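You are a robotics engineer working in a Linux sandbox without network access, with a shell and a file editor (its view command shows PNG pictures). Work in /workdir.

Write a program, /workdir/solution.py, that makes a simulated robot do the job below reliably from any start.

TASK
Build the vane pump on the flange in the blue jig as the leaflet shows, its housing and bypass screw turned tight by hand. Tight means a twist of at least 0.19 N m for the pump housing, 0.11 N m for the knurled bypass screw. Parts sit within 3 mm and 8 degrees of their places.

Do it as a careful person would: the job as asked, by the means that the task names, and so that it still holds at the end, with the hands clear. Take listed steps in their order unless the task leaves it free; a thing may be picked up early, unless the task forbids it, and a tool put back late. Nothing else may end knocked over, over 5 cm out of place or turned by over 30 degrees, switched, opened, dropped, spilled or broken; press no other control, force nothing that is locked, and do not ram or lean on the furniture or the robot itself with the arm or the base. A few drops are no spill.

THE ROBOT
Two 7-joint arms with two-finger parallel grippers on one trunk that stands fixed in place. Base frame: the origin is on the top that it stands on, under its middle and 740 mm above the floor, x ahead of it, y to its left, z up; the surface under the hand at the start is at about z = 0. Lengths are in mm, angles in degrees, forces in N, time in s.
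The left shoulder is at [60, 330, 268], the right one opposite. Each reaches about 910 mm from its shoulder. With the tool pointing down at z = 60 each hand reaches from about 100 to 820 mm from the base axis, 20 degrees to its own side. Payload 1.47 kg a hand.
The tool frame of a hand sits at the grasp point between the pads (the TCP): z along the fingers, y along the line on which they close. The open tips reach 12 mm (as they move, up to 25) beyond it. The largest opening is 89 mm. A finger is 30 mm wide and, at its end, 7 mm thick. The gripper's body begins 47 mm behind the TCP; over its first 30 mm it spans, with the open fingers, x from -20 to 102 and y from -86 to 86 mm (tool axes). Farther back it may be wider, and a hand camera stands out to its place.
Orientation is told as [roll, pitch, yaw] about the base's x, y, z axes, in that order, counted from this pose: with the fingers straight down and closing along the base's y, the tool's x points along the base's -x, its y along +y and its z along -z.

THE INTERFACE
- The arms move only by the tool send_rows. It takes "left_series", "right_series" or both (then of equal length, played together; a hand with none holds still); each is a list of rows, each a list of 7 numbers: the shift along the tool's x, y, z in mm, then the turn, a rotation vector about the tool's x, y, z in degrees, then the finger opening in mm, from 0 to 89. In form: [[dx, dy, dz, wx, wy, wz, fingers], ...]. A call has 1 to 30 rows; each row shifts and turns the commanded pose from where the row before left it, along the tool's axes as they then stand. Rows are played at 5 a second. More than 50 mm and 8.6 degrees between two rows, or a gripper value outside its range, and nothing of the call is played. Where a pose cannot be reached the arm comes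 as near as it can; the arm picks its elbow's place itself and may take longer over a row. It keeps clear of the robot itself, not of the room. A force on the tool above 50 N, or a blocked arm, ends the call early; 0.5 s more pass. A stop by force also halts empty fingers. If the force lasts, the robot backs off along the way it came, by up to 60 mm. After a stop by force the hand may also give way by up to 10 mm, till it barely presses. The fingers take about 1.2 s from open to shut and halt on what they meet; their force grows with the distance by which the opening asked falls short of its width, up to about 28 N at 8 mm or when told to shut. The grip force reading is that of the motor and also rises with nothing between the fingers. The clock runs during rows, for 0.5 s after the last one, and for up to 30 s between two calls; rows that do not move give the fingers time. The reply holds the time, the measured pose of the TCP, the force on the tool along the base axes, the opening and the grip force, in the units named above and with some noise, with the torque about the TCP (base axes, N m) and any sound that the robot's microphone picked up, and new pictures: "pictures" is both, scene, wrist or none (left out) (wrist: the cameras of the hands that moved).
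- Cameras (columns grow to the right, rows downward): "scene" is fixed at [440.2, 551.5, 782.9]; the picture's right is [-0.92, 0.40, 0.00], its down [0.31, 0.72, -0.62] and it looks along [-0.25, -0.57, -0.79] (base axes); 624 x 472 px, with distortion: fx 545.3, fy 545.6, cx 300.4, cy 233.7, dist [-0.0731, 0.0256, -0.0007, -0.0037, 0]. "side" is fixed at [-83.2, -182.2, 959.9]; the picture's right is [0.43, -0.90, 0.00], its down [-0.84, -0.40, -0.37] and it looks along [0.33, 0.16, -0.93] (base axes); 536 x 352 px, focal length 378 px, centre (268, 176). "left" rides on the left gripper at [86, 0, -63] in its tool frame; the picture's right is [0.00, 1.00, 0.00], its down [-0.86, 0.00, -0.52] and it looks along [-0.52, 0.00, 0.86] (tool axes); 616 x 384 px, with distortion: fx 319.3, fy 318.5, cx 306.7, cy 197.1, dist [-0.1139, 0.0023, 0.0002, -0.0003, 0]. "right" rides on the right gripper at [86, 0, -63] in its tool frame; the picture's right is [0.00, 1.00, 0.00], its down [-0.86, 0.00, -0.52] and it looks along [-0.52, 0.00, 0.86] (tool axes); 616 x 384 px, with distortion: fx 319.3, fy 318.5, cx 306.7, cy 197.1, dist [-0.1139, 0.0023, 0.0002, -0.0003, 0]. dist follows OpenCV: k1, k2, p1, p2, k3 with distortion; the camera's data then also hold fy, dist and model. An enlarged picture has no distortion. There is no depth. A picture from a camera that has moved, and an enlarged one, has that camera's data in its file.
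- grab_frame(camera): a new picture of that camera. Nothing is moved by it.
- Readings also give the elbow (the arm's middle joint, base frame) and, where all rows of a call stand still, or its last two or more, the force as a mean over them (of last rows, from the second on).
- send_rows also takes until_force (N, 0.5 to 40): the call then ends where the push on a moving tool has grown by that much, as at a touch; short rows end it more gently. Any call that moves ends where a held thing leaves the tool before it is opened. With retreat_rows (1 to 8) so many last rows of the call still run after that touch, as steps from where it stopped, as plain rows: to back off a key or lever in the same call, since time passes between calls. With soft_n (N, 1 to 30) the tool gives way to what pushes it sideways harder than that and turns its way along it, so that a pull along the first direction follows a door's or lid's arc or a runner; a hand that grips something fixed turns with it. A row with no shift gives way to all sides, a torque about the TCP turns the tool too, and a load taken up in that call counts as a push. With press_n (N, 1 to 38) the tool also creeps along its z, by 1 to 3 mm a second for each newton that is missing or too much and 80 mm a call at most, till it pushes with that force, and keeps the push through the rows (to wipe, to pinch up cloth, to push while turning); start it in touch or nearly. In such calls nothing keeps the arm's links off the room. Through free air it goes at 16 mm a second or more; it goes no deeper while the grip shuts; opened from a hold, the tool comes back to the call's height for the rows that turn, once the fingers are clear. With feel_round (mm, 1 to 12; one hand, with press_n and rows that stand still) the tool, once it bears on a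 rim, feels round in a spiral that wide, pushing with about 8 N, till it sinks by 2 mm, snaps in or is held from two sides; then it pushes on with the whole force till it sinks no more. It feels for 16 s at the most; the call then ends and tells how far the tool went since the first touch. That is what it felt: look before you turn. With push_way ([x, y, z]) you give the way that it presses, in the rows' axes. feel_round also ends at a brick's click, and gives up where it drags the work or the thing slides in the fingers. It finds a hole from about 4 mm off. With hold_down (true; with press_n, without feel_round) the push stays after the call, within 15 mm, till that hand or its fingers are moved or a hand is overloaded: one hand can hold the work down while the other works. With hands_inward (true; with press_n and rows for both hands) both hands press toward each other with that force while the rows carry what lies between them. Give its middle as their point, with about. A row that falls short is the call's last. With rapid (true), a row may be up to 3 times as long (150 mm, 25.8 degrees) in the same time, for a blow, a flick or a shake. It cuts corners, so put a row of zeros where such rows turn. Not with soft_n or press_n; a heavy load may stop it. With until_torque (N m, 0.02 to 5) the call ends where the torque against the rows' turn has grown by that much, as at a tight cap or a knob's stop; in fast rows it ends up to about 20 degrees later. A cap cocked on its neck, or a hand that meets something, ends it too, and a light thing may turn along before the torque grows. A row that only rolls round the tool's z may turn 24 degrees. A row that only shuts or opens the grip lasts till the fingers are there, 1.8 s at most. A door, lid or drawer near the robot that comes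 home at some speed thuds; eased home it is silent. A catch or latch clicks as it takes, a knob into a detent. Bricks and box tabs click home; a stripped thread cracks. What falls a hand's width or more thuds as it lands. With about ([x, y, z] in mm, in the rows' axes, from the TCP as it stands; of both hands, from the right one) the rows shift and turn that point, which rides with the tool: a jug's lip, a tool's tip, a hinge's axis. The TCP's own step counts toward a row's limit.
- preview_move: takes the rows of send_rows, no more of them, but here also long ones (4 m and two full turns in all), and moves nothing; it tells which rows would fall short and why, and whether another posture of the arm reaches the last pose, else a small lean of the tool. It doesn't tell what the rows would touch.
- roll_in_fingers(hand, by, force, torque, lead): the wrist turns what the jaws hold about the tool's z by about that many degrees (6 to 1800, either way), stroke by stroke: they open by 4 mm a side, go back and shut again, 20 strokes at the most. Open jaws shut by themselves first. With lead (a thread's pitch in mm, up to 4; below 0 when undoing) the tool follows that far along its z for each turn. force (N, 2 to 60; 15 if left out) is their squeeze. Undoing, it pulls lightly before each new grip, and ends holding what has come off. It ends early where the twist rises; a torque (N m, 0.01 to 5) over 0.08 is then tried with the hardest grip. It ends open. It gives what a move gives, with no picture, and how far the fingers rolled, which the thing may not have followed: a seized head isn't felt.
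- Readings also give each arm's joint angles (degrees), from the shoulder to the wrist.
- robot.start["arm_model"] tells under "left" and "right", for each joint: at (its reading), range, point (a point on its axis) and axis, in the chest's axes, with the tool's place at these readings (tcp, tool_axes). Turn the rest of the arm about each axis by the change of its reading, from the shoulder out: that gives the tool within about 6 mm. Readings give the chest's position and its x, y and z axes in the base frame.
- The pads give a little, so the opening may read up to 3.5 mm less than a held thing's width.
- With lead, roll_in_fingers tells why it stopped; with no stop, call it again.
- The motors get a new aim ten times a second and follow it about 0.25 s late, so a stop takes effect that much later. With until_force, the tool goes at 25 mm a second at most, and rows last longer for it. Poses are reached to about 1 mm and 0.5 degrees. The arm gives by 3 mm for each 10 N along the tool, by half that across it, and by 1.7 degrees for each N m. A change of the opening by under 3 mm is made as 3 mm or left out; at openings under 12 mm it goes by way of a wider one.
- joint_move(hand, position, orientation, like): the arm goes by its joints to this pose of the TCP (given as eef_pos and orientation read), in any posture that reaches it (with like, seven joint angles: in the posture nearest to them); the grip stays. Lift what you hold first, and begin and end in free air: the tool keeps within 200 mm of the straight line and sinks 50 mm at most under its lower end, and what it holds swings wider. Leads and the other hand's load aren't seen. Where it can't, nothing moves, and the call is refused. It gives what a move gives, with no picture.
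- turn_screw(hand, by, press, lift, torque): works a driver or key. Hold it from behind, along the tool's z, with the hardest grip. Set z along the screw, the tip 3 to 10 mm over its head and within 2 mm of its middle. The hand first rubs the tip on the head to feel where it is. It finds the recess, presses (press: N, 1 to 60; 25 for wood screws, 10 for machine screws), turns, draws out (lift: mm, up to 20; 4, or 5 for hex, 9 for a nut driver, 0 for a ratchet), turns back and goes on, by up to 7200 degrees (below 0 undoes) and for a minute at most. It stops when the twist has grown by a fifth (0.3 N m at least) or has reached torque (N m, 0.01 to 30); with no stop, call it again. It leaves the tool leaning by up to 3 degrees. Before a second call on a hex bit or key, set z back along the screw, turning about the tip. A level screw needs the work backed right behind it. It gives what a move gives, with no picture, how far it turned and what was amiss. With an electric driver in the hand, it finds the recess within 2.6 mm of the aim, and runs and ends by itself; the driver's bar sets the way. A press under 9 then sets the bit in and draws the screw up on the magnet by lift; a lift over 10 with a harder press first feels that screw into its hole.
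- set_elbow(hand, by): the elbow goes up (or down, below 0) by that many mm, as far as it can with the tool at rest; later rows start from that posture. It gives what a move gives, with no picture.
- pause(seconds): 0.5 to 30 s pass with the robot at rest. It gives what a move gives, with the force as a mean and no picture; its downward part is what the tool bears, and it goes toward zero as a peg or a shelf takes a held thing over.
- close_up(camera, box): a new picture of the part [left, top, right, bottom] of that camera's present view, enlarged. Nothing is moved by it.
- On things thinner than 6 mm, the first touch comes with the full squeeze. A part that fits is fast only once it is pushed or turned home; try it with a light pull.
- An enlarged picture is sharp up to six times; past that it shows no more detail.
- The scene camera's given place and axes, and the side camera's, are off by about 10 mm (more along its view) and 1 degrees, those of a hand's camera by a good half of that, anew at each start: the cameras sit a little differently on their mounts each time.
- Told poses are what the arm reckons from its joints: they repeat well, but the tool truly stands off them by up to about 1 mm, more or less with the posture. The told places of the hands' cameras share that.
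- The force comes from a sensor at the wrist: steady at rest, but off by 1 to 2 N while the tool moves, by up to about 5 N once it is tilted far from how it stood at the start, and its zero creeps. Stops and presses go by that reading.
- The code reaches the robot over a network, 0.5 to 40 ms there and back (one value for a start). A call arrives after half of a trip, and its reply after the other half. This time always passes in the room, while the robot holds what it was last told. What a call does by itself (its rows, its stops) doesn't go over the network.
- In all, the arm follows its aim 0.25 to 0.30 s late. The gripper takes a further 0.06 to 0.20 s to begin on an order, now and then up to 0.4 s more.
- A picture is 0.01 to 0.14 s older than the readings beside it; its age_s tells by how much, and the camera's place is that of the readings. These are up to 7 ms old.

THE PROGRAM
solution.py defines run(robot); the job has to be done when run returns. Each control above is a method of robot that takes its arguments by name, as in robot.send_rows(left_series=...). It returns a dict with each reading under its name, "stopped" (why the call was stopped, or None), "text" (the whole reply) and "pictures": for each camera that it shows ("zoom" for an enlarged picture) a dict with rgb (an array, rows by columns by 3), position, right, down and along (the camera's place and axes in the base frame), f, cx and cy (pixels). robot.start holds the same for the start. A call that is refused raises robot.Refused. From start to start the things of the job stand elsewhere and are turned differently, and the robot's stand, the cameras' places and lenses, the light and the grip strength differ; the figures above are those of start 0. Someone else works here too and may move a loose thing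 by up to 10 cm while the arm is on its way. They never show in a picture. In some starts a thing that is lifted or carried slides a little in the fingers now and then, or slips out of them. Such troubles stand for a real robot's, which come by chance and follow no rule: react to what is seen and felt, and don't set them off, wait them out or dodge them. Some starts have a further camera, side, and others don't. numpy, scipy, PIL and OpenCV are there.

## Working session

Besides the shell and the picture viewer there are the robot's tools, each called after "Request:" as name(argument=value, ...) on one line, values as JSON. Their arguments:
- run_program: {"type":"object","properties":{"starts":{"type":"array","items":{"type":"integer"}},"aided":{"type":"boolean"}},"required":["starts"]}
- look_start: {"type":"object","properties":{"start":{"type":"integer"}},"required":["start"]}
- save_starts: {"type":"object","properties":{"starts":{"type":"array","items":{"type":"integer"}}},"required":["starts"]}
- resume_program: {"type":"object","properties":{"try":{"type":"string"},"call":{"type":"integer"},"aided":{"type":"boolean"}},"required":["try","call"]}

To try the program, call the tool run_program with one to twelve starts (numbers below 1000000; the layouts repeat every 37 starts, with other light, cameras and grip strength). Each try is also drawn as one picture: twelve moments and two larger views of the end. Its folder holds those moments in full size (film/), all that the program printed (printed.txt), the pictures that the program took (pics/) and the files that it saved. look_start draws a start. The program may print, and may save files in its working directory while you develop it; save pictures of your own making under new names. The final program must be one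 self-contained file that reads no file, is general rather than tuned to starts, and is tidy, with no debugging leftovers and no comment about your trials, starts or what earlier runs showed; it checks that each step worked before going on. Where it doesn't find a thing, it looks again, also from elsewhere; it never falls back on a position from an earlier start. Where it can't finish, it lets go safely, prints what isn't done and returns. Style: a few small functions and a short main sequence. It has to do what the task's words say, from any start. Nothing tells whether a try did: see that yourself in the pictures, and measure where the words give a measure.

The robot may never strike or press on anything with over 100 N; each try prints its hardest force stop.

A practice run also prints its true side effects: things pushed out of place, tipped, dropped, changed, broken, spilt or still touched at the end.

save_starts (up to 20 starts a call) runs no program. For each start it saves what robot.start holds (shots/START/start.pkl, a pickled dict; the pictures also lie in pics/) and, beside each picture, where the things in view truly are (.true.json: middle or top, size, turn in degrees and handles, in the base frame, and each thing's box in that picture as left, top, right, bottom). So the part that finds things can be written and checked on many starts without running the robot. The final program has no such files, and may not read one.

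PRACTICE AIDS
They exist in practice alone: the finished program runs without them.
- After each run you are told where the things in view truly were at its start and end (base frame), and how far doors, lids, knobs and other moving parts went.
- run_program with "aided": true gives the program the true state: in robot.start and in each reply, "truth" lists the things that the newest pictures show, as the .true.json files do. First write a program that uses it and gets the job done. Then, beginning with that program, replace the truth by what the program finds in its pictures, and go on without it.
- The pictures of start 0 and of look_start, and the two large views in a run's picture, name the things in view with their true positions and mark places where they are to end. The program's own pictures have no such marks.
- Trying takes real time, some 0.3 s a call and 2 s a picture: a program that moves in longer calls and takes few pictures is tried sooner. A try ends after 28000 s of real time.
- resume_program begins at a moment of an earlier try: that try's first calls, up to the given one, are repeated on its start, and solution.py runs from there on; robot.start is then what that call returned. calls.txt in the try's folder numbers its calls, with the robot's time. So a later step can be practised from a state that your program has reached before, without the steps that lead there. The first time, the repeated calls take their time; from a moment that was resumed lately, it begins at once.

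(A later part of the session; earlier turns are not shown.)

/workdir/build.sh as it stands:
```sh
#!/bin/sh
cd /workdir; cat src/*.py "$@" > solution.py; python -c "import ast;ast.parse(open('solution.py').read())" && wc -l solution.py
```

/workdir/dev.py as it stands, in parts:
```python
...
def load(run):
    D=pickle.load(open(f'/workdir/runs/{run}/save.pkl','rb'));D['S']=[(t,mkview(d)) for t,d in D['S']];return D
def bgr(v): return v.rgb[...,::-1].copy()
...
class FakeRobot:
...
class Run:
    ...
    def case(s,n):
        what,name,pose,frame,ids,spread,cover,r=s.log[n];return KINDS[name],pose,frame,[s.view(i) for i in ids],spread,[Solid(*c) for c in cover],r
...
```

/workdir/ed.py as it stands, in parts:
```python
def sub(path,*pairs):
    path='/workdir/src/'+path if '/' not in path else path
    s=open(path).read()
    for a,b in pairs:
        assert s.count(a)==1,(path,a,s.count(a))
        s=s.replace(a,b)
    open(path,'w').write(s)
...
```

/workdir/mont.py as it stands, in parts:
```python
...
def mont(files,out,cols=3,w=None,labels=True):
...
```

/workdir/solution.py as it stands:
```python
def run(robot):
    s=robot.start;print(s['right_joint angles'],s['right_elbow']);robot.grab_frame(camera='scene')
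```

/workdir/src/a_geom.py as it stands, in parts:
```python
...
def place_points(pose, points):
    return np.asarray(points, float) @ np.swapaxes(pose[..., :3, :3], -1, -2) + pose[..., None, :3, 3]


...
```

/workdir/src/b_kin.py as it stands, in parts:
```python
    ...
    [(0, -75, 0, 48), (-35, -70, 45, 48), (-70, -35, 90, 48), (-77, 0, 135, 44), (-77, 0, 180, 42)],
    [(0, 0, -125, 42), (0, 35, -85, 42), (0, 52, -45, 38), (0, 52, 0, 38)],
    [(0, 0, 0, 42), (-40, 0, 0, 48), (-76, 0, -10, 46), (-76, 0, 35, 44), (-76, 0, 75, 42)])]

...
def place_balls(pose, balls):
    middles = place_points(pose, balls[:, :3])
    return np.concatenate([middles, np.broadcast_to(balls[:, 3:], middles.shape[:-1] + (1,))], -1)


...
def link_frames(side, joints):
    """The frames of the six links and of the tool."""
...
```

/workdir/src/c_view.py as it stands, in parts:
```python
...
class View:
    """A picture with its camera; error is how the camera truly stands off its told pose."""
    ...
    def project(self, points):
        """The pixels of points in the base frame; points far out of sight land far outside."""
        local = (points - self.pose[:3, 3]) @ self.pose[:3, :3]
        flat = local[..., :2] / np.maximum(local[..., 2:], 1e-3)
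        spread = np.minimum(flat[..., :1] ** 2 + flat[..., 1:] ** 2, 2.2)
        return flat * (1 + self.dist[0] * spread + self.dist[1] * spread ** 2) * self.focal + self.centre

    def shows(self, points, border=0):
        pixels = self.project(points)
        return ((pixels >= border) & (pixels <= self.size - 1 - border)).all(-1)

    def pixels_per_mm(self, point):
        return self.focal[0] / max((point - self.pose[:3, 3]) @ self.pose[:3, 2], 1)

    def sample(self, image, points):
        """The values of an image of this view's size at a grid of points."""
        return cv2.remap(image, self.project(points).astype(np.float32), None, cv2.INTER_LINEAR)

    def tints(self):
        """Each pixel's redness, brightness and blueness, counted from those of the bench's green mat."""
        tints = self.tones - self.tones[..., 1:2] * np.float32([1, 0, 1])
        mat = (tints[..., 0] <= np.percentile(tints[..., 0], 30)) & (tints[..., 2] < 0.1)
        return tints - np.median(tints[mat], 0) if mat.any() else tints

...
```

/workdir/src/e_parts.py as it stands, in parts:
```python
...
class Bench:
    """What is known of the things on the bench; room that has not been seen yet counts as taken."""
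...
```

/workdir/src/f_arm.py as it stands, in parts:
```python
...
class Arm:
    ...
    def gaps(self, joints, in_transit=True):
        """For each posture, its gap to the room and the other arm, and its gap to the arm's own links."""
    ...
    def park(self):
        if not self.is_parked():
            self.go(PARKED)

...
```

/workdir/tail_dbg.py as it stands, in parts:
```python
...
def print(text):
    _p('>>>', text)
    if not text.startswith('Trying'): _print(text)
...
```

```bash
cd /workdir && cat src/j_job.py; cat tail_dbg.py dev.py ed.py tr.sh lr.sh
```

```text
# ---------------------------------------------------------------- the steps of the job

# A part goes to a seat on its base. It begins to enter so many mm above the seat, and may be let go at the drop above it.
Step = namedtuple('Step', 'name kind base seat entry drop')
# A threaded part sinks by its travel until it is tight; it is turned with the torque, well above the one asked for.
Thread = namedtuple('Thread', 'travel torque')
STEPS = [Step('lower end plate', PLATE, JIG, shift(z=44), 40, 2),
         Step('rotor', ROTOR, JIG, shift(z=53) @ spin('z', 45), 31, 2),
         Step('cam ring', RING, JIG, shift(z=53), 31, 2),
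         *[Step(f'vane {number}', VANE, ROTOR, shift(13.7), 24, 18.5) for number in (1, 2, 3, 4)],
         Step('upper end plate', PLATE, JIG, shift(z=75), 9, 2),
         Step('housing', HOUSING, JIG, shift(z=37.5), 47, 8),
         Step('bypass screw', SCREW, JIG, shift(PORT_X, 0, 24), 8, 4)]
THREADS = {'housing': Thread(4.2, 0.28), 'bypass screw': Thread(6, 0.17)}
STROKE = 120


def look_again(arm, thing, spread, enough=SURE):
    """Corrects a thing's pose by a close picture from where the hand is; tells whether the thing was seen."""
    view = arm.close_up(thing.middle(), min(thing.kind.radius + 8, 70))
    score, pose = search(thing.kind.shape, thing.pose, shift(*thing.middle()), [view], spread, arm.bench.cover(thing))
    if score > enough:
        thing.pose = pose
    return score > enough


def look_at_base(arm, base):
    look_again(arm, base, (4, 4, 0, 0, 0, 1 if base.kind is JIG else 8))


def look_in_hand(arm):
    """Corrects the grip: between the pads a part can slide, tip and roll."""
    kind = arm.held.kind
    arm.held.pose = arm.pose @ inv(arm.grip)
    view = arm.close_up(arm.held.middle(), kind.radius + 6)
    axis, across = arm.held.pose[:3, 2], arm.pose[:3, 1]
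    frame = make_pose(arm.held.middle(), np.c_[np.cross(across, axis), across, axis])
    shape = VANE_ENDS if arm.span == VANE.span else kind.shape
    sideways, roll = (0.1, 0) if kind is VANE else (3, 8)
    steady = search(shape, arm.held.pose, frame, [view], (sideways, sideways / 2, 4, 0, roll / 8, roll))
    slid = search(shape, arm.held.pose, frame, [view], (3 * sideways, sideways / 2, 10, 0, 2.5 * roll, 2 * roll))
    score, pose = best_fit([steady, (slid[0] - 0.06, slid[1])])
    check(score > 0.2, f'the {kind.name} is not to be seen in the hand')
    arm.held.pose, arm.grip = pose, inv(pose) @ arm.pose


def pick(arm, thing, grip):
    arm.travel(above(thing.pose @ grip, HOVER), thing.pose @ grip)
    check(look_again(arm, thing, (6, 6, 0, 0, 0, 8), FAINT), f'the {thing.kind.name} is no longer where it was')
    arm.set_opening(thing.span() + PLAY)
    arm.approach(above(thing.pose @ grip, 50))
    arm.approach(thing.pose @ grip)
    arm.take(thing, grip)
    if arm.other.held:
        arm.other.release()
        arm.taken_from = shift(*arm.other.taken_from[:3, 3])
    arm.move(above(arm.aim, HOVER))


def insert(arm, base, seat, step):
    """Lowers the held part onto its seat, lets go once it is deep enough and draws back to where the seat can be seen."""
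    def goal(height):
        return shift(z=height) @ base.pose @ seat @ arm.grip

    def height():
        return arm.pose[2, 3] - goal(0)[2, 3]

    arm.travel(*way_in(goal(step.entry), 45), goal(step.drop))
    for _ in range(3):
        look_in_hand(arm)
        look_at_base(arm, base)
        arm.move(goal(step.entry + 35))
        arm.approach(goal(step.entry + 5))
        arm.move(goal(step.drop - 3), speed=12, until_force=12)
        if height() > step.drop:
            arm.feel_round()
            arm.move(shift(z=step.drop - 3 - height()) @ arm.aim, speed=12, until_force=12)
        if height() <= step.drop:
            arm.release()
        arm.move(shift(z=step.entry + 45 - height()) @ arm.aim)
        arm.move(righted(arm.aim))
        if not arm.held:
            return
    raise Trouble(f'the {step.name} does not go in')


def slot_is_filled(arm, vane):
    """An empty slot is as black as anything in the picture; the top of a vane is a lit grey."""
    view = arm.close_up(vane.middle(), VANE.radius + 8)
    tone = cv2.blur(view.tones[..., 1], (5, 5))
    return view.sample(tone, (vane.pose @ shift(z=VANE.height))[None, None, :3, 3])[0, 0] > np.percentile(tone, 2) + 0.45


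def free_seats(bench, step):
    """The poses on the base that the step's part may still take."""
    seats = np.vstack(step.base.symmetries[:, None] @ step.seat @ step.kind.symmetries)
    for thing in bench.things:
        if thing.fitted and thing.kind is step.kind:
            seats = seats[norm((bench.first(step.base).pose @ seats - thing.pose)[:, :3, 3], axis=1) > 10]
    return seats


def is_seated(arm, thing, step):
    """Looks from where the hand is whether the part sits on the nearest seat, and if so notes it as fitted."""
    base, last = arm.bench.first(step.base), thing.pose
    nearest = min(free_seats(arm.bench, step), key=lambda seat: norm((base.pose @ seat - last)[:2, 3]))
    thing.pose = base.pose @ nearest
    look_at_base(arm, base)
    seat = thing.pose = base.pose @ nearest
    if thing.kind is VANE:
        thing.fitted = slot_is_filled(arm, thing)
    else:
        thing.fitted = look_again(arm, thing, (1, 1, 15, 0, 0, 20)) and abs((seat - thing.pose)[2, 3]) < 3
    thing.pose = shift(z=(seat - thing.pose)[2, 3]) @ thing.pose if thing.fitted else last
    return thing.fitted


def is_seated_after_all(arms, thing, step):
    """Looks from other places whether a part that left the fingers over its seat sits on it."""
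    seat = Thing(thing.kind, arms[0].bench.first(step.base).pose @ step.seat).middle()
    return norm((thing.middle() - seat)[:2]) < 35 and any(
        look_around(arm, seat, 20, [200]) and is_seated(arm, thing, step) for arm in arms)


def lay_ready(arms, thing, goals, attempt):
    """Lays a part that is hard to get at on a free spot of a board; gives the grip that takes it on from there."""
    bench = arms[0].bench
    x, y, yaw = combinations([-45, 0, 45], [-45, 0, 45], np.arange(0, 360, 90))
    spots = np.vstack([board.pose @ shift(x, y, BOARD_TOP + 0.5) @ spin('z', yaw) for board in bench.loose(BOARD)])
    room = gap_to_solids(place_balls(spots, np.zeros((1, 4))), bench.cover(thing))
    for pose in spots[np.argsort(-room)][:min((room > 60).sum(), 16)] @ thing.rest():
        onward = choose_grip(arms, Thing(thing.kind, pose), goals, attempt)
        first = onward and choose_grip(arms, thing, pose[None], attempt)
        if first:
            pick(first[0], thing, first[1])
            first[0].set_down(pose)
            return onward
    raise Trouble(f'no hand can get at the {thing.kind.name}')


def pass_over(arms, vane, attempt):
    """One hand takes a vane that lies on its face by the edges and offers it; gives the other hand, which then has it."""
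    jig_y = arms[0].bench.first(JIG).pose[1, 3]
    for giver in np.repeat(sorted(arms, key=lambda arm: arm.effort(vane.middle())), 2):
        offer = shift(330, jig_y - np.copysign(110, jig_y), 190) @ spin('x', -140 * SIDES[giver.side])
        offer = offer @ spin('z', heading(offer[2, :2]) - np.copysign(90, vane.pose[2, 1]))
        choice = choose_grip([giver], vane, offer[None], attempt)
        if choice:
            pick(giver, vane, choice[1])
            giver.travel(offer @ giver.grip)
            giver.grip = END_FOR_END @ giver.grip
            look_in_hand(giver)
            giver.other.set_opening(VANE.span + PLAY)
            grips = VANE.symmetries @ ways_to_hold(vane)[0]
            pick(giver.other, vane, max(grips, key=lambda grip: giver.other.posture_for([vane.pose @ grip])[1]))
            return giver.other
        vane.pose = vane.pose @ END_FOR_END
    raise Trouble('no hand can get at the vane')


def fetch(arms, thing, goals, attempt):
    """Gets the part into a hand that can set it at one of the goals; gives the arm and the number of that goal."""
    if thing.lies_on_its_face():
        arm = pass_over(arms, thing, attempt)
        return arm, np.argmax([arm.posture_for(way_in(goal @ arm.grip, 70))[1] for goal in goals])
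    arm, grip, goal = choose_grip(arms, thing, goals, attempt) or lay_ready(arms, thing, goals, attempt)
    pick(arm, thing, grip)
    return arm, goal


def start_over(arms, trouble):
    print(f'Trying again: {trouble}')
    for arm in arms:
        arm.withdraw()


def fit_part(arms, step):
    base, seats = arms[0].bench.first(step.base), free_seats(arms[0].bench, step)
    for attempt in range(8):
        thing = None
        try:
            thing = next_part(arms, step.kind, attempt)
            arm, choice = fetch(arms, thing, shift(z=step.drop) @ base.pose @ seats, attempt)
            insert(arm, base, seats[choice], step)
            check(is_seated(arm, thing, step), f'the {step.name} is not seen on its seat')
            return thing
        except Trouble as trouble:
            start_over(arms, trouble)
        if thing and is_seated_after_all(arms, thing, step):
            return thing
        if thing:
            find_again(arms, thing)
    raise Trouble(f'the {step.name} could not be fitted')


def choose_strokes(arms, thing):
    """The arm, and the grip at which each stroke begins, with the most room for turning the part."""
    kind, solids = thing.kind, arms[0].bench.solids(thing) + COLUMNS
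    grips = shift(z=kind.tips + tip_reach(kind.span)) @ spin('z', np.arange(0, 360, 15)) @ FINGERS_DOWN
    strokes = thing.pose @ grips[:, None] @ spin('z', np.linspace(0, STROKE, 9))
    gaps = hand_gap(strokes, kind.span + PLAY, solids).min(1).clip(max=6)
    merit, choice = best_fit([(gaps[k] * arm.posture_for([above(strokes[k, 0], 70), *strokes[k, ::4]])[1]
                               - arm.effort(thing.middle()) / 10, (arm, grips[k]))
                              for k in np.nonzero(gaps > gaps.max() - 1)[0] for arm in arms])
    check(merit > 0, f'there is no room to turn the {kind.name}')
    return choice


def screw_down(arm, thing, torque):
    """Turns the part stroke by stroke until two strokes running have met the torque."""
    start, resisted = arm.aim, 0
    for _ in range(30):
        arm.set_opening(thing.kind.span - 10)
        check(abs(arm.width - thing.kind.span) < 3, f'the {thing.kind.name} is not between the fingers')
        stopped = arm.roll(STROKE, 4 if resisted else 12, until_torque=torque)
        resisted = resisted + 1 if stopped else 0
        arm.set_opening(thing.kind.span + PLAY)
        if resisted == 2:
            return
        arm.move(start)
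    raise Trouble(f'the {thing.kind.name} does not get tight')


def tighten(arms, thing, thread):
    home = thing.pose[2, 3] - thread.travel
    for _ in range(3):
        try:
            arm, grip = choose_strokes(arms, thing)
            start = thing.pose @ grip
            arm.travel(above(start, 70), *(start @ spin('z', np.linspace(0, STROKE, 3))))
            before = thing.pose
            check(look_again(arm, thing, (4, 4, 0, 0, 0, 30)), f'the {thing.kind.name} is not on its thread')
            start = shift(*(thing.pose - before)[:3, 3]) @ start
            arm.set_opening(thing.kind.span + PLAY)
            arm.approach(above(start, 55))
            arm.approach(start)
            screw_down(arm, thing, thread.torque)
            arm.move(above(arm.aim, 70))
            check(look_again(arm, thing, (0.5, 0.5, 10, 0, 0, 45)) and abs(thing.pose[2, 3] - home) < 2,
                  f'the {thing.kind.name} is not all the way down')
            return
        except Trouble as trouble:
            start_over(arms, trouble)
    raise Trouble(f'the {thing.kind.name} could not be tightened')


def run(robot):
    bench = Bench()
    arms = [Arm(robot, side, bench) for side in SIDES]
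    arms[0].other, arms[1].other = arms[::-1]
    to_do = list(STEPS)
    try:
        get_bearings(arms)
        while to_do:
            part = fit_part(arms, to_do[0])
            if to_do[0].name in THREADS:
                tighten(arms, part, THREADS[to_do[0].name])
            to_do.pop(0)
        print('The pump is built.')
    except Trouble as trouble:
        print(f'Stopped, as {trouble}. Not done: {", ".join(step.name for step in to_do)}.')
    for arm in arms:
        with suppress(Trouble):
            arm.park()


# ---- debug
import pickle, time as _time
np.set_printoptions(precision=1, suppress=True, linewidth=200)
_LOG, _VIEWS, _T0, _ST = [], [], _time.time(), dict(depth=0, truth=[], t=0)
_F, _print = open('log.txt', 'w'), print
def _p(*a): _print(f"[{_ST['t']:.0f}|{_time.time()-_T0:.0f}|c{_ST.get('n',0)}]", *a, file=_F, flush=True)
def print(text):
    _p('>>>', text)
    if not text.startswith('Trying'): _print(text)
def _kind(shape): return 'vane' if shape is VANE_ENDS else next(k.name for k in (JIG, BOARD, LEAFLET, PLATE, RING, ROTOR, VANE, HOUSING, SCREW) if k.shape.edges is shape.edges)
def _vs(pose, name):
    K = next(k for k in (JIG, BOARD, LEAFLET, PLATE, RING, ROTOR, VANE, HOUSING, SCREW) if k.name == name); m = Thing(K, pose).middle()
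    c = [t for t in _ST['truth'] if t['name'].endswith(name)]
    s = f'{m} lean {lean(pose):.0f}'
    if not c: return s
    t = min(c, key=lambda t: norm(t['centre'] - m))
    return s + f" err {m - t['centre']} yaw {wrap(heading(pose[:3, 0]) - t['yaw'], 360 / K.turns):.0f} tilt {t.get('tilt')}"
def _true(frame, name):
    c = [place_points(inv(frame), [t['centre']])[0] for t in _ST['truth'] if t['name'].endswith(name)]
    return f'true {min(c, key=norm)}' if c else ''
_view_of = Arm.view_of
def _v(self, picture):
    v = _view_of(self, picture); v.id = len(_VIEWS)
    _VIEWS.append((self, {**{k: a for k, a in v.__dict__.items() if k not in ('tones', 'field', 'rgb', 'fingers')}, 'fingers': [tuple(s) for s in v.fingers], 'png': cv2.imencode('.png', v.rgb)[1], 'truth': _ST['truth'], 'side': self.side, 'call': _ST.get('n')}))
    return v
Arm.view_of = _v
_search, _recognise, _scan, _run, _choose, _calibrate = search, recognise, scan, run, choose_grip, calibrate
def search(shape, pose, frame, views, spread, cover=()):
    r = _search(shape, pose, frame, views, spread, cover)
    if not _ST['depth']:
        _LOG.append(('search', _kind(shape), pose, frame, [v.id for v in views], spread, [tuple(s) for s in cover], r))
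        _p(f' #{len(_LOG)-1} search', _kind(shape), f'{r[0]:.2f}', step_between(frame, r[1] @ inv(pose) @ frame), _vs(r[1], _kind(shape)), _true(frame, _kind(shape)))
    return r
def recognise(kind, spot, views, cover):
    _ST['depth'] += 1; r = _recognise(kind, spot, views, cover); _ST['depth'] -= 1
    _LOG.append(('recognise', kind.name, spot, spot, [v.id for v in views], None, [tuple(s) for s in cover], r))
    _p(f' #{len(_LOG)-1} recognise', kind.name, len(views), spot[:3, 3], f'{r[0]:.2f}', _vs(r[1], kind.name)); return r
_rv = recognise_vane
def recognise_vane(spot, views, cover, dark):
    _ST['depth'] += 1; r = _rv(spot, views, cover, dark); _ST['depth'] -= 1
    _LOG.append(('recognise', 'vane', spot, spot, [v.id for v in views], [tuple(s) for s in dark], [tuple(s) for s in cover], r))
    _p(f' #{len(_LOG)-1} recognise vane', len(views), spot[:3, 3], f'{r[0]:.2f}', _vs(r[1], 'vane')); return r
def calibrate(arm, spot):
    n = len(_VIEWS); _ST['depth'] += 1
    try: r = _calibrate(arm, spot)
    finally: _ST['depth'] -= 1
    _LOG.append(('calibrate', 'jig', spot, spot, list(range(n, len(_VIEWS))), None, [], (1, r)))
    _p(' calibrate', arm.side, step_between(HERE, arm.camera_error), r[:2, 3], f'{heading(r[:3, 0]):.1f}'); return r
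def scan(views, cover, kind, *a):
    r = _scan(views, cover, kind, *a)
    _LOG.append(('scan', kind.name, None, None, [v.id for v in views], a, [tuple(s) for s in cover], r[:10]))
    _p(f' #{len(_LOG)-1} scan', kind.name, len(views), ' '.join(f'{m:.2f}@{p[0,3]:.0f},{p[1,3]:.0f}' for m, p in r[:4])); return r
def choose_grip(arms, thing, *a):
    r = _choose(arms, thing, *a)
    if not r: return None
    G = thing.pose @ r[1]
    _p('GRIP', thing.kind.name, r[0].side, f'slant {180 - lean(r[1]):.0f} yaw {heading(-G[:3, 0]):.0f}'); return r
_bins = find_bins
def find_bins(*a):
    r = _bins(*a); _p('bins', [(s.pose[:2, 3], s.half[:2]) for s in r]); return r
class _Spy:
    def __init__(s, r): s.r, s.start, s.Refused = r, r.start, r.Refused
    def __getattr__(s, name):
        def call(**kw):
            try: o = getattr(s.r, name)(**kw)
            except s.Refused as e: _p('  refused', name, str(e)[:30], *[np.round(kw[k]) for k in ('position', 'orientation', 'like') if k in kw]); raise
            _ST['n'] = _ST.get('n', 0) + 1; _ST['t'] = o.get('time', _ST['t'])
            if o.get('truth') and o.get('pictures'): _ST['truth'] = o['truth']
            side = kw.get('hand') or ('left' if 'left_series' in kw else 'right')
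            if o.get('stopped') or kw.get('until_force', 0) > 10 or 'sound' in o:
                _p('  ', name, {k: v for k, v in kw.items() if k[:3] in ('unt', 'fee')}, np.array(o[f'{side}_eef_pos']), 'F', np.array(o[f'{side}_wrist_force']), 'Mz', o[f'{side}_moment'][2], 'yaw', o[f'{side}_orientation'][2], 'w', o[f'{side}_grip_width'], str(o.get('stopped')).split(';')[0].split('): ')[-1][:150], o.get('sound', ''))
            return o
        return call
def run(robot):
    try: _run(_Spy(robot))
    finally:
        _p('END')
        pickle.dump(dict(log=_LOG, views=[{**d, 'pose': d['told'] @ a.camera_error} for a, d in _VIEWS]), open('save.pkl', 'wb'))
import glob,pickle,sys,time
for f in sorted(glob.glob('/workdir/src/*.py')): exec(compile(open(f).read(),f,'exec'))
from mont import mont
from scipy.optimize import least_squares
np.set_printoptions(precision=2,suppress=True,linewidth=170)
def mkview(d):
    v=View.__new__(View);v.__dict__.update(d);v.tones=np.log(v.rgb.astype(np.float32)+30);v.dist=(0,0) if v.dist is None else v.dist;v.fingers=d.get('fingers',[]);v.field=edge_field(cv2.pyrDown(v.tones));return v
def load(run):
    D=pickle.load(open(f'/workdir/runs/{run}/save.pkl','rb'));D['S']=[(t,mkview(d)) for t,d in D['S']];return D
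def bgr(v): return v.rgb[...,::-1].copy()
def ortho(v,pose,half,res,z=0):
    a=np.arange(-half,half+1e-6,res);X,Y=np.meshgrid(a,-a)
    return v.sample(v.rgb,place_points(pose,np.c_[X.ravel(),Y.ravel(),0*X.ravel()+z]).reshape(*X.shape,3))[...,::-1].copy()
def draw(v,shape,pose,im=None,cover=(),col=(0,0,255),k=1):
    if im is None: im=cv2.resize(bgr(v),None,fx=k,fy=k,interpolation=cv2.INTER_CUBIC)
    e=place_edges(pose,visible_edges(shape,pose,v,cover))
    for p in (v.project(e[:,:3])+.5)*k-.5: cv2.circle(im,tuple((p*16).round().astype(int)),10,col,-1,cv2.LINE_AA,4)
    return im
def bundle(model,par,obs,reaches,prior=(.5,.1),fix=(),sig=1.5):
    """obs: list of [view,pose]; each view gets its own small pose step."""
    names=[k for k in par if k not in fix];x0=np.array([par[k] for k in names],float);x=x0.copy();steps=np.zeros((len(obs),6))
    mk=lambda x:model(**{**par,**dict(zip(names,x))})
    w0=1/np.repeat(prior,3)
    for reach in reaches:
        sh=mk(x);dP=[(mk(x+1e-6*np.eye(len(x))[i]).edges[:,:3]-sh.edges[:,:3])/1e-6 for i in range(len(x))]
        n=len(x)+6*len(obs);H=np.zeros((n,n));g=np.zeros(n);R=[]
        for j,(v,pose) in enumerate(obs):
            T=pose@from_step(steps[j]);e=visible_edges(sh._replace(barrels=[]),T,v)
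            idx=[np.argmin(abs(sh.edges-a).sum(1)) for a in e]
            s=v.pixels_per_mm(T[:3,3]);pix,nr,f=find_edges(v,place_edges(T,e),max(reach*s,1.5))
            F=lambda T,P:(((v.project(place_points(T,P))-pix)*nr).sum(1)/s)[f]
            P=e[:,:3];r=F(T,P);J=np.zeros((len(r),n))
            for i in range(len(x)): J[:,i]=(F(T,P+1e-3*dP[i][idx])-r)/1e-3
            for i in range(6): J[:,len(x)+6*j+i]=(F(pose@from_step(steps[j]+1e-3*np.eye(6)[i]),P)-r)/1e-3
            w=1/(1+(r/(reach*.25))**2)/.3**2;H+=J.T@(J*w[:,None]);g+=J.T@(w*r);R+=list(r)
        pw=np.r_[np.ones(len(x))/sig**2,np.tile(w0**2,len(obs))];H+=np.diag(pw);g+=pw*np.r_[x-x0,steps.ravel()]
        d=-np.linalg.solve(H,g);x+=d[:len(x)];steps+=d[len(x):].reshape(-1,6)
    print('med res',np.median(np.abs(R)).round(3),{k:round(float(a),2) for k,a in zip(names,x)})
    return mk(x),[p@from_step(s) for (v,p),s in zip(obs,steps)],steps
def consensus(obs,edge_at,A,B,solids=None):
    """mean edge strength over views for edge_at(a,b), linear in a,b"""
    e0=edge_at(A.mean(),B.mean());da=(edge_at(A.mean()+1e-6,B.mean())-e0)/1e-6;db=(edge_at(A.mean(),B.mean()+1e-6)-e0)/1e-6
    E=e0+(A-A.mean())[None,:,None,None]*da+(B-B.mean())[:,None,None,None]*db;out=0
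    for v,T in obs:
        gx=ndimage.gaussian_filter(v.tones,(.7,.7,0),order=(0,1,0));gy=ndimage.gaussian_filter(v.tones,(.7,.7,0),order=(1,0,0))
        pix,nr=edge_pixels(v,place_edges(T,E.reshape(-1,6)));m=pix.reshape(len(B),-1,2).astype(np.float32);nr=nr.reshape(len(B),-1,2)
        g=norm(cv2.remap(gx,m,None,1)*nr[...,:1]+cv2.remap(gy,m,None,1)*nr[...,1:],axis=2)
        out=out+np.sqrt(g).reshape(E.shape[:3]).mean(2)
    return out/len(obs)
def cmap(M,A,B,k=3,name='',top=8):
    pk=(M==ndimage.maximum_filter(M,5));i=np.argwhere(pk);i=i[np.argsort(-M[pk])][:top]
    print(name,[(round(float(A[b]),2),round(float(B[a]),2),round(float(M[a,b]),2)) for a,b in i])
    im=cv2.applyColorMap(cv2.resize((255*(M-M.min())/np.ptp(M)).astype(np.uint8)[::-1],None,fx=k,fy=k),cv2.COLORMAP_INFERNO);return im
class FakeRobot:
    class Refused(Exception): pass
    def __init__(s,k): s.start=pickle.load(open(f'/workdir/shots/{k}/start.pkl','rb'))
KINDS={k.name:k for k in (JIG,BOARD,LEAFLET,PLATE,RING,ROTOR,VANE,HOUSING,SCREW)}
class Run:
    def __init__(s,run):
        s.name=glob.glob(f'/workdir/runs/{run}*' if '_' not in run else f'/workdir/runs/{run}')[0];D=pickle.load(open(s.name+'/save.pkl','rb'));s.log,s.raw=D['log'],D['views']
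    def view(s,i):
        d=dict(s.raw[i]);d['rgb']=cv2.imdecode(d.pop('png'),1);d['fingers']=[Solid(*f) for f in d['fingers']];return mkview(d)
    def case(s,n):
        what,name,pose,frame,ids,spread,cover,r=s.log[n];return KINDS[name],pose,frame,[s.view(i) for i in ids],spread,[Solid(*c) for c in cover],r
    def pics(s,n,plain=False,crop=115):
        K,pose,frame,V,spread,cover,r=s.case(n);out=[]
        for v in V:
            im=(bgr(v) if plain else draw(v,K.shape,r[1],cover=cover))[:,crop:616-crop].copy();cv2.putText(im,f'{s.name[-7:]} #{n} {r[0]:.2f}',(2,18),0,.6,(0,255,255),2);out.append(im)
        return out
def sub(path,*pairs):
    path='/workdir/src/'+path if '/' not in path else path
    s=open(path).read()
    for a,b in pairs:
        assert s.count(a)==1,(path,a,s.count(a))
        s=s.replace(a,b)
    open(path,'w').write(s)
def between(path,start,end,new):
    path='/workdir/src/'+path if '/' not in path else path
    s=open(path).read();assert s.count(start)==1,(start,s.count(start));a=s.index(start);b=s.index(end,a+1) if end else len(s)
    open(path,'w').write(s[:a]+new+s[b:])
#!/bin/sh
for d in /workdir/runs/$1_start*; do k=$(basename $d); echo "== $k"; ./lg.sh $k | grep -E ">>>|left the tool" | grep -v "pump is built" | sed -E 's/>>> (Trying again: )?(the )?//; s/ F .*left the tool/ LEFT/; s/\{\} //' | cut -c1-90 | head -${2:-12} | tr '\n' ';'; echo; done
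#!/bin/sh
# lr.sh run from to [width]
/workdir/lg.sh $1 | awk -v a=$2 -v b=$3 '{n=substr($1,2)+0} n>=a && n<=b' | grep -v "search jig" | sed -E 's/ true \[[^]]*\]//g; s/#[0-9]+ //; s/end plate/P/; s/bypass screw/S/; s/Trying again: //; s/ Mz [^ ]+ yaw [^ ]+//; s/it sank and bears.*/sank/; s/it found no way there; nothing//; s/[{}]//g; s/.until_force.: /UF/; s/\.[0-9]([] ])/\1/g' | awk '!($2=="search" && $1==p){print} {p=($2=="search")?$1:""}' | cut -c1-${4:-120}
```

```bash
cd /workdir && cat t15.py; cat t7.py; cat t12.py; cat truth.py mont.py lg.sh; ls runs | tail -20; ls shots | head -50; ps aux | grep -v grep | grep -E "mem.log|python" | head
```

```text
from dev import *
import json
f=sorted(glob.glob('runs/028_start10/pics/*scene.png'))[-1];d=json.load(open(f[:-4]+'.json'));d['rgb']=cv2.imread(f)[...,::-1];v=View(d)
j=np.array([-1.6,45.5,51.3,145.9,-14.3,-30.1,-45.1]);F=link_frames('right',j);k=2.5
im=cv2.resize(bgr(v),None,fx=k,fy=k,interpolation=cv2.INTER_CUBIC);im2=im.copy()
for L,c in zip(link_balls('right',F)[3:],((255,0,0),(0,0,255),(0,255,255))):
    for b in L: cv2.circle(im2,tuple((v.project(b[:3])*k).astype(int)),int(b[3]*v.pixels_per_mm(b[:3])*k),c,1,cv2.LINE_AA)
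x,y=(v.project(np.array([270,-100,200.]))*k).astype(int);s=np.s_[max(y-200,0):y+200,max(x-200,0):x+200]
cv2.imwrite('pics/m33.png',np.hstack([im[s],im2[s]]));print(d['position'])
from dev import *
from truth import truth
import json
def world(run):
    b=Bench();robot=FakeRobot(run);arms=[Arm(robot,s,b) for s in SIDES];arms[0].other,arms[1].other=arms[::-1]
    v=View(robot.start['pictures']['scene']);m,spot=scan([v],[],JIG,[0])[0];c=(spot@shift(JIG_MIDDLE))[:2,3];c={0:(250,13),15:(300,-5),10:(300,-60),17:(300,-25)}.get(run,c)
    b.things.append(Thing(JIG,shift(c[0],c[1]+17.4)@spin('z',-90),True))
    T=truth(run)
    for t in T:
        c=t['centre']
        if t['name']=='leaflet': b.things.append(Thing(LEAFLET,shift(*c[:2])@spin('z',t['yaw']+90)))
        if t['name']=='kitting board':
            P=shift(*c[:2])@spin('z',t['yaw']+90);b.things.append(Thing(BOARD,P))
            if c[2]>10: b.things+=[Thing(RACK,P)]+[Thing(VANE,p) for p in P@POCKETS]
        for K in (PLATE,RING,ROTOR,HOUSING,SCREW):
            if t['name'].endswith(K.name): b.things.append(Thing(K,shift(*t['centre'][:2],8*(t['centre'][2]-(12 if K is SCREW else K.height/2)>2))@spin('z',t['yaw'])@K.rests[0]))
    return b,arms
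def pick(arm,thing,g): out.append(f'RELAY t{180-lean(g):.0f}')
def sd(s,p): thing.pose=p
Arm.set_down=sd;import dev;dev.pick=pick
if __name__=='__main__':
  for run in eval(sys.argv[1]):
    b,arms=world(run);out=[]
    for step in STEPS:
        if not b.loose(step.kind): continue
        t0=time.time();thing=b.loose(step.kind)[0];seats=b.first(step.base).pose@free_seats(b,step)
        try:
            goals=shift(z=step.drop)@seats;arm,g,s=choose_grip(arms,thing,goals,0) or lay_ready(arms,thing,goals,0);e=arm.posture_for([above(thing.pose@g,100),thing.pose@g])[1]
            gap=hand_gap(above(thing.pose@g,5),step.kind.span+PLAY,b.solids(thing)+COLUMNS)
            if e<.4 or gap<5 or step.kind is SCREW: out.append(f'{step.name[-5:]}:{arm.side[0]},t{180-lean(g):.0f},e{e:.1f},g{gap:.0f},{time.time()-t0:.0f}s')
        except Trouble as e: out.append(f'{step.name}:FAIL');s=0
        thing.pose,thing.fitted=seats[s],True
    print(run,b.first(JIG).pose[:2,3].round(),*out,flush=True)
from dev import *
import os
for run in sorted(glob.glob('runs/02[45]*/save.pkl')):
    R=Run(run.split('/')[1]);out=[]
    for n,l in enumerate(R.log):
        if l[0]=='recognise' and l[1]=='vane':
            K,spot,_,V,_,cover,r=R.case(n);t0=time.time();s,p=recognise_vane(spot,V,cover,[]);m=Thing(VANE,p).middle()
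            T=[t for v in V for t in v.truth if t['name'].endswith('vane') and norm((t['centre']-spot[:3,3])[:2])<22]
            if T: out.append(f"#{n}:{s:.2f} e{norm(m-T[0]['centre']):.1f} l{min(lean(p),180-lean(p)):.0f}/{T[0].get('tilt')}")
            else: out.append(f'F#{n}:{s:.2f}' if s else '-')
    if out: print(run[5:16],f'{time.time()-t0:.1f}s',*out,flush=True)
import json,glob
def truth(k):
    out={}
    for f in glob.glob(f'/workdir/shots/{k}/pics/*.true.json'):
        for t in json.load(open(f))['things']: out[t['name'],tuple(t['centre'])]=t
    return list(out.values())
if __name__=='__main__':
  for k in range(37):
    ab={'carbon end plate':'P','slotted rotor':'Ro','cam ring':'Ri','pump housing':'H','knurled bypass screw':'S'}
    print(k,' '.join(f"{ab[t['name']]}{int(t['centre'][0])},{int(t['centre'][1])}"+(f"/{t['tilt']}" if t['tilt'] not in(0,90) else '') for t in truth(k) if t['name'] in ab))
import sys,cv2,numpy as np
def mont(files,out,cols=3,w=None,labels=True):
    ims=[cv2.imread(f) if isinstance(f,str) else f for f in files]
    if w: ims=[cv2.resize(i,(w,int(i.shape[0]*w/i.shape[1])),interpolation=cv2.INTER_AREA if w<i.shape[1] else cv2.INTER_CUBIC) for i in ims]
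    H=max(i.shape[0] for i in ims);W=max(i.shape[1] for i in ims)
    rows=(len(ims)+cols-1)//cols
    M=np.zeros((rows*H,cols*W,3),np.uint8)
    for k,i in enumerate(ims):
        r,c=divmod(k,cols);M[r*H:r*H+i.shape[0],c*W:c*W+i.shape[1]]=i
        if labels and isinstance(files[k],str): cv2.putText(M,files[k][-32:],(c*W+2,r*H+12),0,0.4,(0,255,255),1)
    cv2.imwrite(out,M)
if __name__=='__main__':
    mont(sys.argv[4:],sys.argv[1],int(sys.argv[2]),int(sys.argv[3]) or None)
#!/bin/sh
f=/workdir/runs/$1/log.txt; [ -f $f ] || f=/workdir/runs/$1/printed.txt
sed -E 's/\[[0-9]+\|[0-9]+\|(c[0-9]+)\]/\1/; s/ +/ /g; s/\[ /[/g; s/ \]/]/g; s/the force on the tool changed by as much as was asked/STOP/; s/send_rows //; s/-0\.([] ])/0\1/g; s/\.([] ])/\1/g; s/ lean 0//; s/ tilt 0//; s/ yaw -?0 / /' $f
025_start10
025_start11
025_start12
025_start13
025_start2
025_start3
025_start4
025_start6
025_start7
025_start8
026_start12
027_start0
027_start1
027_start10
027_start11
027_start12
027_start3
027_start4
027_start7
028_start10
0
1
10
11
12
13
14
15
16
17
18
19
2
20
21
22
23
24
25
26
27
28
29
3
30
31
32
33
34
35
36
4
5
6
7
8
9
```

```bash
cd /workdir && cat > t15.py <<'E'
from dev import *
import json
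def over(v,side,j,links,k=2.5,flip=1):
    F=link_frames(side,j);im=cv2.resize(bgr(v),None,fx=k,fy=k,interpolation=cv2.INTER_CUBIC)
    for n,c in zip(links,((255,0,0),(0,0,255),(0,255,255))):
        L=place_balls(F[n],LINK_BALLS[n]*[1,-SIDES[side]*(flip if n==4 else 1),1,1])
        for b in L: cv2.circle(im,tuple((v.project(b[:3])*k).astype(int)),int(b[3]*v.pixels_per_mm(b[:3])*k),c,1,cv2.LINE_AA)
    p=F[4][:3,3];x,y=(v.project(p)*k).astype(int);h=int(170*v.pixels_per_mm(p)*k)
    im=cv2.copyMakeBorder(im,h*3,h*3,h*3,h*3,0)[y+2*h:y+4*h,x+2*h:x+4*h];return cv2.resize(im,(300,300))
out=[]
for st in (0,):
  S=FakeRobot(st).start
  for cam,side in (('scene','left'),('scene','right'),('side','left'),('side','right')):
    if cam in S['pictures']:
        for flip in (1,-1): out.append(over(View(S['pictures'][cam]),side,np.array(S[side+'_joint angles']),(3,4,5),flip=flip))
mont(out[0::2]+out[1::2],'pics/m34.png',4)
E
python t15.py
```

```text
(no output)
```

View /workdir/pics/m34.png

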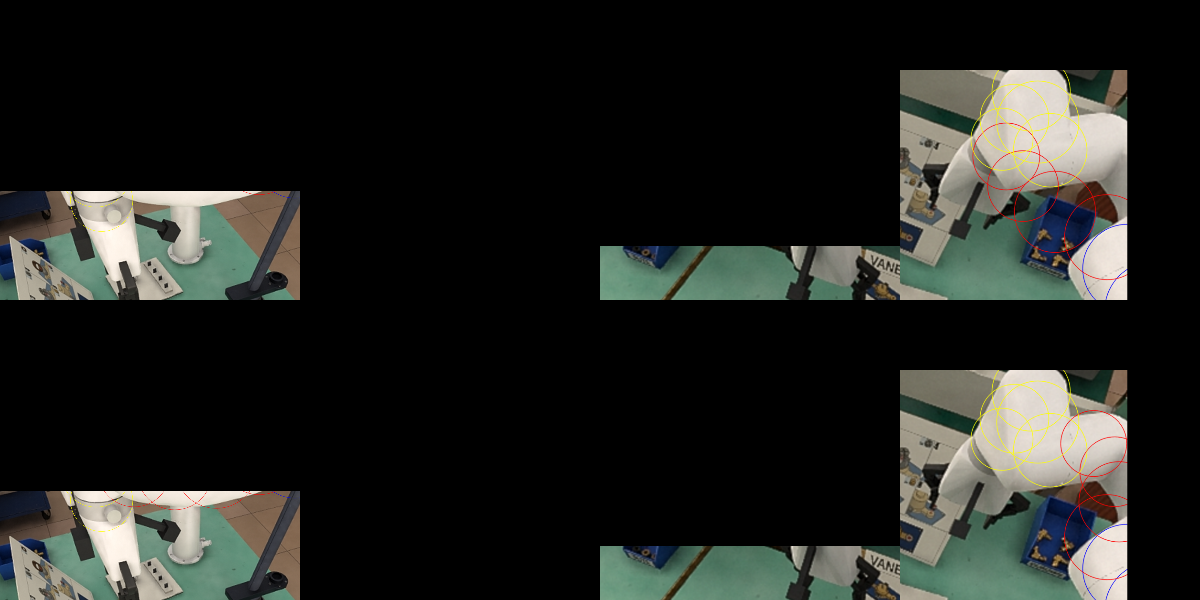

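```bash
cd /workdir && cat > tail_sil.py <<'E'

import pickle
def run(robot):
    bench = Bench()
    arms = [Arm(robot, side, bench) for side in SIDES]
    arms[0].other, arms[1].other = arms[::-1]
    def shots(): return [robot.grab_frame(camera=c)['pictures'][c] for c in ('scene','side')]
    for a in arms: a.park()
    D=dict(bg=shots(),v=[])
    rng=np.random.default_rng(1)
    for a in arms:
        J=rng.uniform([-60,-40,-100,40,-170,-20,-100],[150,90,100,170,170,140,100],(60000,7))
        F=link_frames(a.side,J);w=F[4][:,:3,3]
        J=J[norm((w-[260,40*SIDES[a.side],260])/[1,1.5,1],axis=1)<70]
        room,own=a.gaps(J);J=J[(room>40)&(own>25)];n=0
        for j5 in np.linspace(-165,165,10):
            for j in J[np.argsort(abs(J[:,4]-j5)*10+norm(J-a.joints,axis=1))][:3]:
                try: a.go(j)
                except Trouble as e: continue
                D['v'].append((a.side,a.joints,a.other.joints,shots()));break
        a.park()
    print(len(D['v']));pickle.dump(D,open('sil.pkl','wb'))
E
./build.sh tail_sil.py
```

```text
1472 solution.py
```

Request:
run_program(starts=[0], aided=true)

```text
start 0: the program ran to its end; ended at 88 s after 95 calls; force stops 0; side effects: none; picture: runs/029_start0/film.png
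truly, at the start (base frame, mm): carbon end plate middle [250.0, 318.0, 13.0], turned 176.0 degrees; slotted rotor middle [23.0, 200.0, 11.0], turned 97.0 degrees; cam ring middle [342.0, 46.0, 11.0], turned 49.0 degrees; carbon vane middle [190.0, -184.0, 19.0], turned 7.0 degrees; carbon vane middle [195.0, -224.0, 19.0], turned 7.0 degrees; carbon vane middle [199.0, -264.0, 19.0], turned 7.0 degrees; carbon vane middle [204.0, -303.0, 19.0], turned 7.0 degrees; carbon end plate middle [127.0, 21.0, 5.0], turned -1.0 degrees; pump housing middle [346.0, -117.0, 38.0], turned -59.0 degrees; knurled bypass screw middle [277.0, -256.0, 20.0], turned -39.0 degrees; leaflet middle [513.0, -60.0, 133.0], turned -91.0 degrees; kitting board middle [250.0, -238.0, 12.0], turned -83.0 degrees; brass elbow middle [541.0, -476.0, 12.0], turned -83.0 degrees; kitting board middle [250.0, 231.0, 4.0], turned -92.0 degrees; brass elbow middle [590.0, -476.0, 12.0], turned 167.0 degrees; brass elbow middle [541.0, -525.0, 12.0], turned 178.0 degrees
truly, at the end (base frame, mm): carbon end plate middle [250.0, 318.0, 13.0], turned 176.0 degrees; slotted rotor middle [23.0, 200.0, 11.0], turned 97.0 degrees; cam ring middle [342.0, 46.0, 11.0], turned 49.0 degrees; carbon vane middle [190.0, -184.0, 19.0], turned 7.0 degrees; carbon vane middle [195.0, -224.0, 19.0], turned 7.0 degrees; carbon vane middle [199.0, -264.0, 19.0], turned 7.0 degrees; carbon vane middle [204.0, -303.0, 19.0], turned 7.0 degrees; carbon end plate middle [127.0, 21.0, 5.0], turned -1.0 degrees; pump housing middle [346.0, -117.0, 38.0], turned -59.0 degrees; knurled bypass screw middle [277.0, -256.0, 20.0], turned -39.0 degrees
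20
```

```bash
cd /workdir && cat > t15.py <<'E'
from dev import *
D=pickle.load(open('runs/029_start0/sil.pkl','rb'));BG=[View(p) for p in D['bg']]
out=[]
for side in SIDES:
  items=[]
  for s,j,oj,P in D['v']:
    if s!=side: continue
    for p,b in zip(P,BG):
        v=View(p);d=cv2.GaussianBlur(norm(v.tones-b.tones,axis=-1),None,1)
        t=v.tints();green=(abs(t[...,0])<.12)|(t[...,2]>.25)
        # background = unchanged or green/blue
        items.append((link_frames(s,j),v,np.float32((d<.08)|green)))
  for n,(lo,hi) in {3:((-150,-150,-70),(80,150,230)),4:((-115,-150,-200),(115,150,100)),5:((-150,-150,-130),(80,150,170))}.items():
    g=np.stack(np.meshgrid(*[np.arange(a,b,4.) for a,b in zip(lo,hi)],indexing='ij'),-1);P=g.reshape(g.shape[0],-1,3)
    seen=0;bg=0
    for F,v,m in items:
        W=place_points(F[n],P);sh=v.shows(W,2);seen=seen+sh;bg=bg+sh*v.sample(m,W)
    occ=((bg<=1.5)&(seen>=8)).reshape(g.shape[:3])
    B=LINK_BALLS[n]*[1,-SIDES[side],1,1]
    for ax,o in ((0,1),(1,0)):
        im=cv2.resize((occ.sum(ax).T*8).clip(0,255).astype(np.uint8),None,fx=3,fy=3,interpolation=0);im=cv2.cvtColor(im,cv2.COLOR_GRAY2BGR)
        for b in B: cv2.circle(im,(int((b[o]-lo[o])*.75),int((b[2]-lo[2])*.75)),int(b[3]*.75),(0,0,255),1)
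        cv2.putText(im,f'{side} L{n} {"xy"[o]}z',(2,12),0,.4,(0,255,255));out.append(im)
mont(out,'pics/m35.png',6)
E
python t15.py
```

```text
(no output)
```

View /workdir/pics/m35.png

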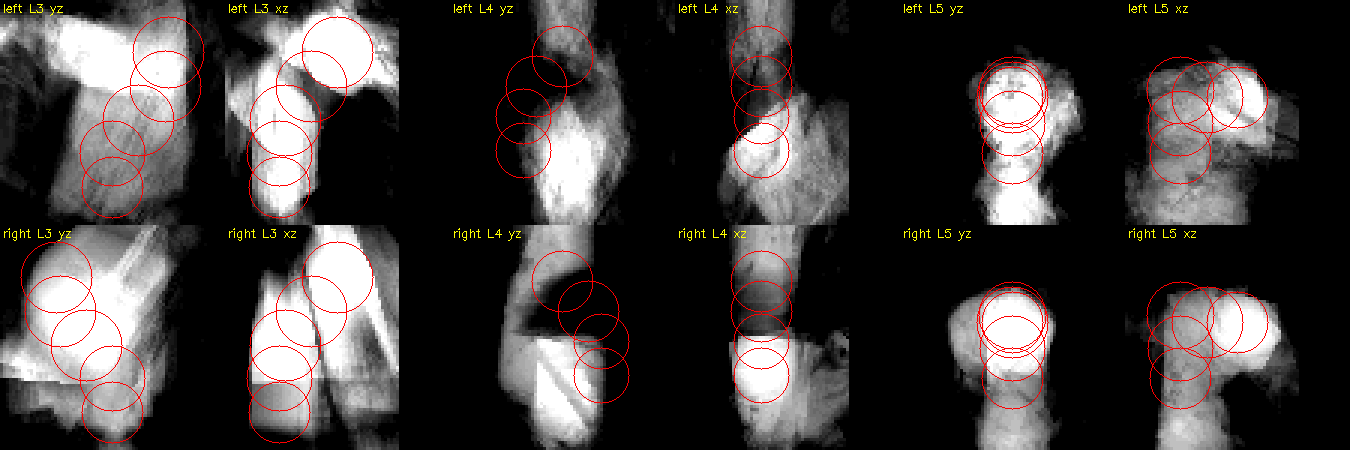

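```bash
cd /workdir && python - <<'E'
from ed import *
sub('b_kin.py',("[(0, 0, -125, 42), (0, 35, -85, 42), (0, 52, -45, 38), (0, 52, 0, 38)]","[(0, -8, -155, 42), (0, -40, -110, 34), (0, -52, -55, 35), (0, -48, 0, 39)]"),("[(0, 0, 0, 42), (-40, 0, 0, 48)","[(0, 8, 0, 45), (-40, 0, 0, 48)"))
E
cat > t16.py <<'E'
from dev import *
ims=[];C=[]
for run in sorted(glob.glob('runs/02[4-7]*/save.pkl')):
    R=Run(run.split('/')[1]);out=[]
    for n,l in enumerate(R.log):
        if l[0]=='search' and l[1]=='vane' and tuple(l[5])==(6,6,0,0,0,8):
            K,pose,frame,V,spread,cover,r=R.case(n)
            T=[np.array(t['centre'],float) for v in V for t in v.truth if t['name'].endswith('vane') and norm((t['centre']-frame[:3,3]))<10]
            C.append((run[5:16]+f'#{n}',pose,frame,[R.raw[i] for i in l[4]],[tuple(c) for c in cover],r,T[0] if T else None))
pickle.dump(C,open('/tmp/hover.pkl','wb'));print(len(C),sum(c[-1] is None for c in C))
E
python t16.py
```

```text
90 3
```

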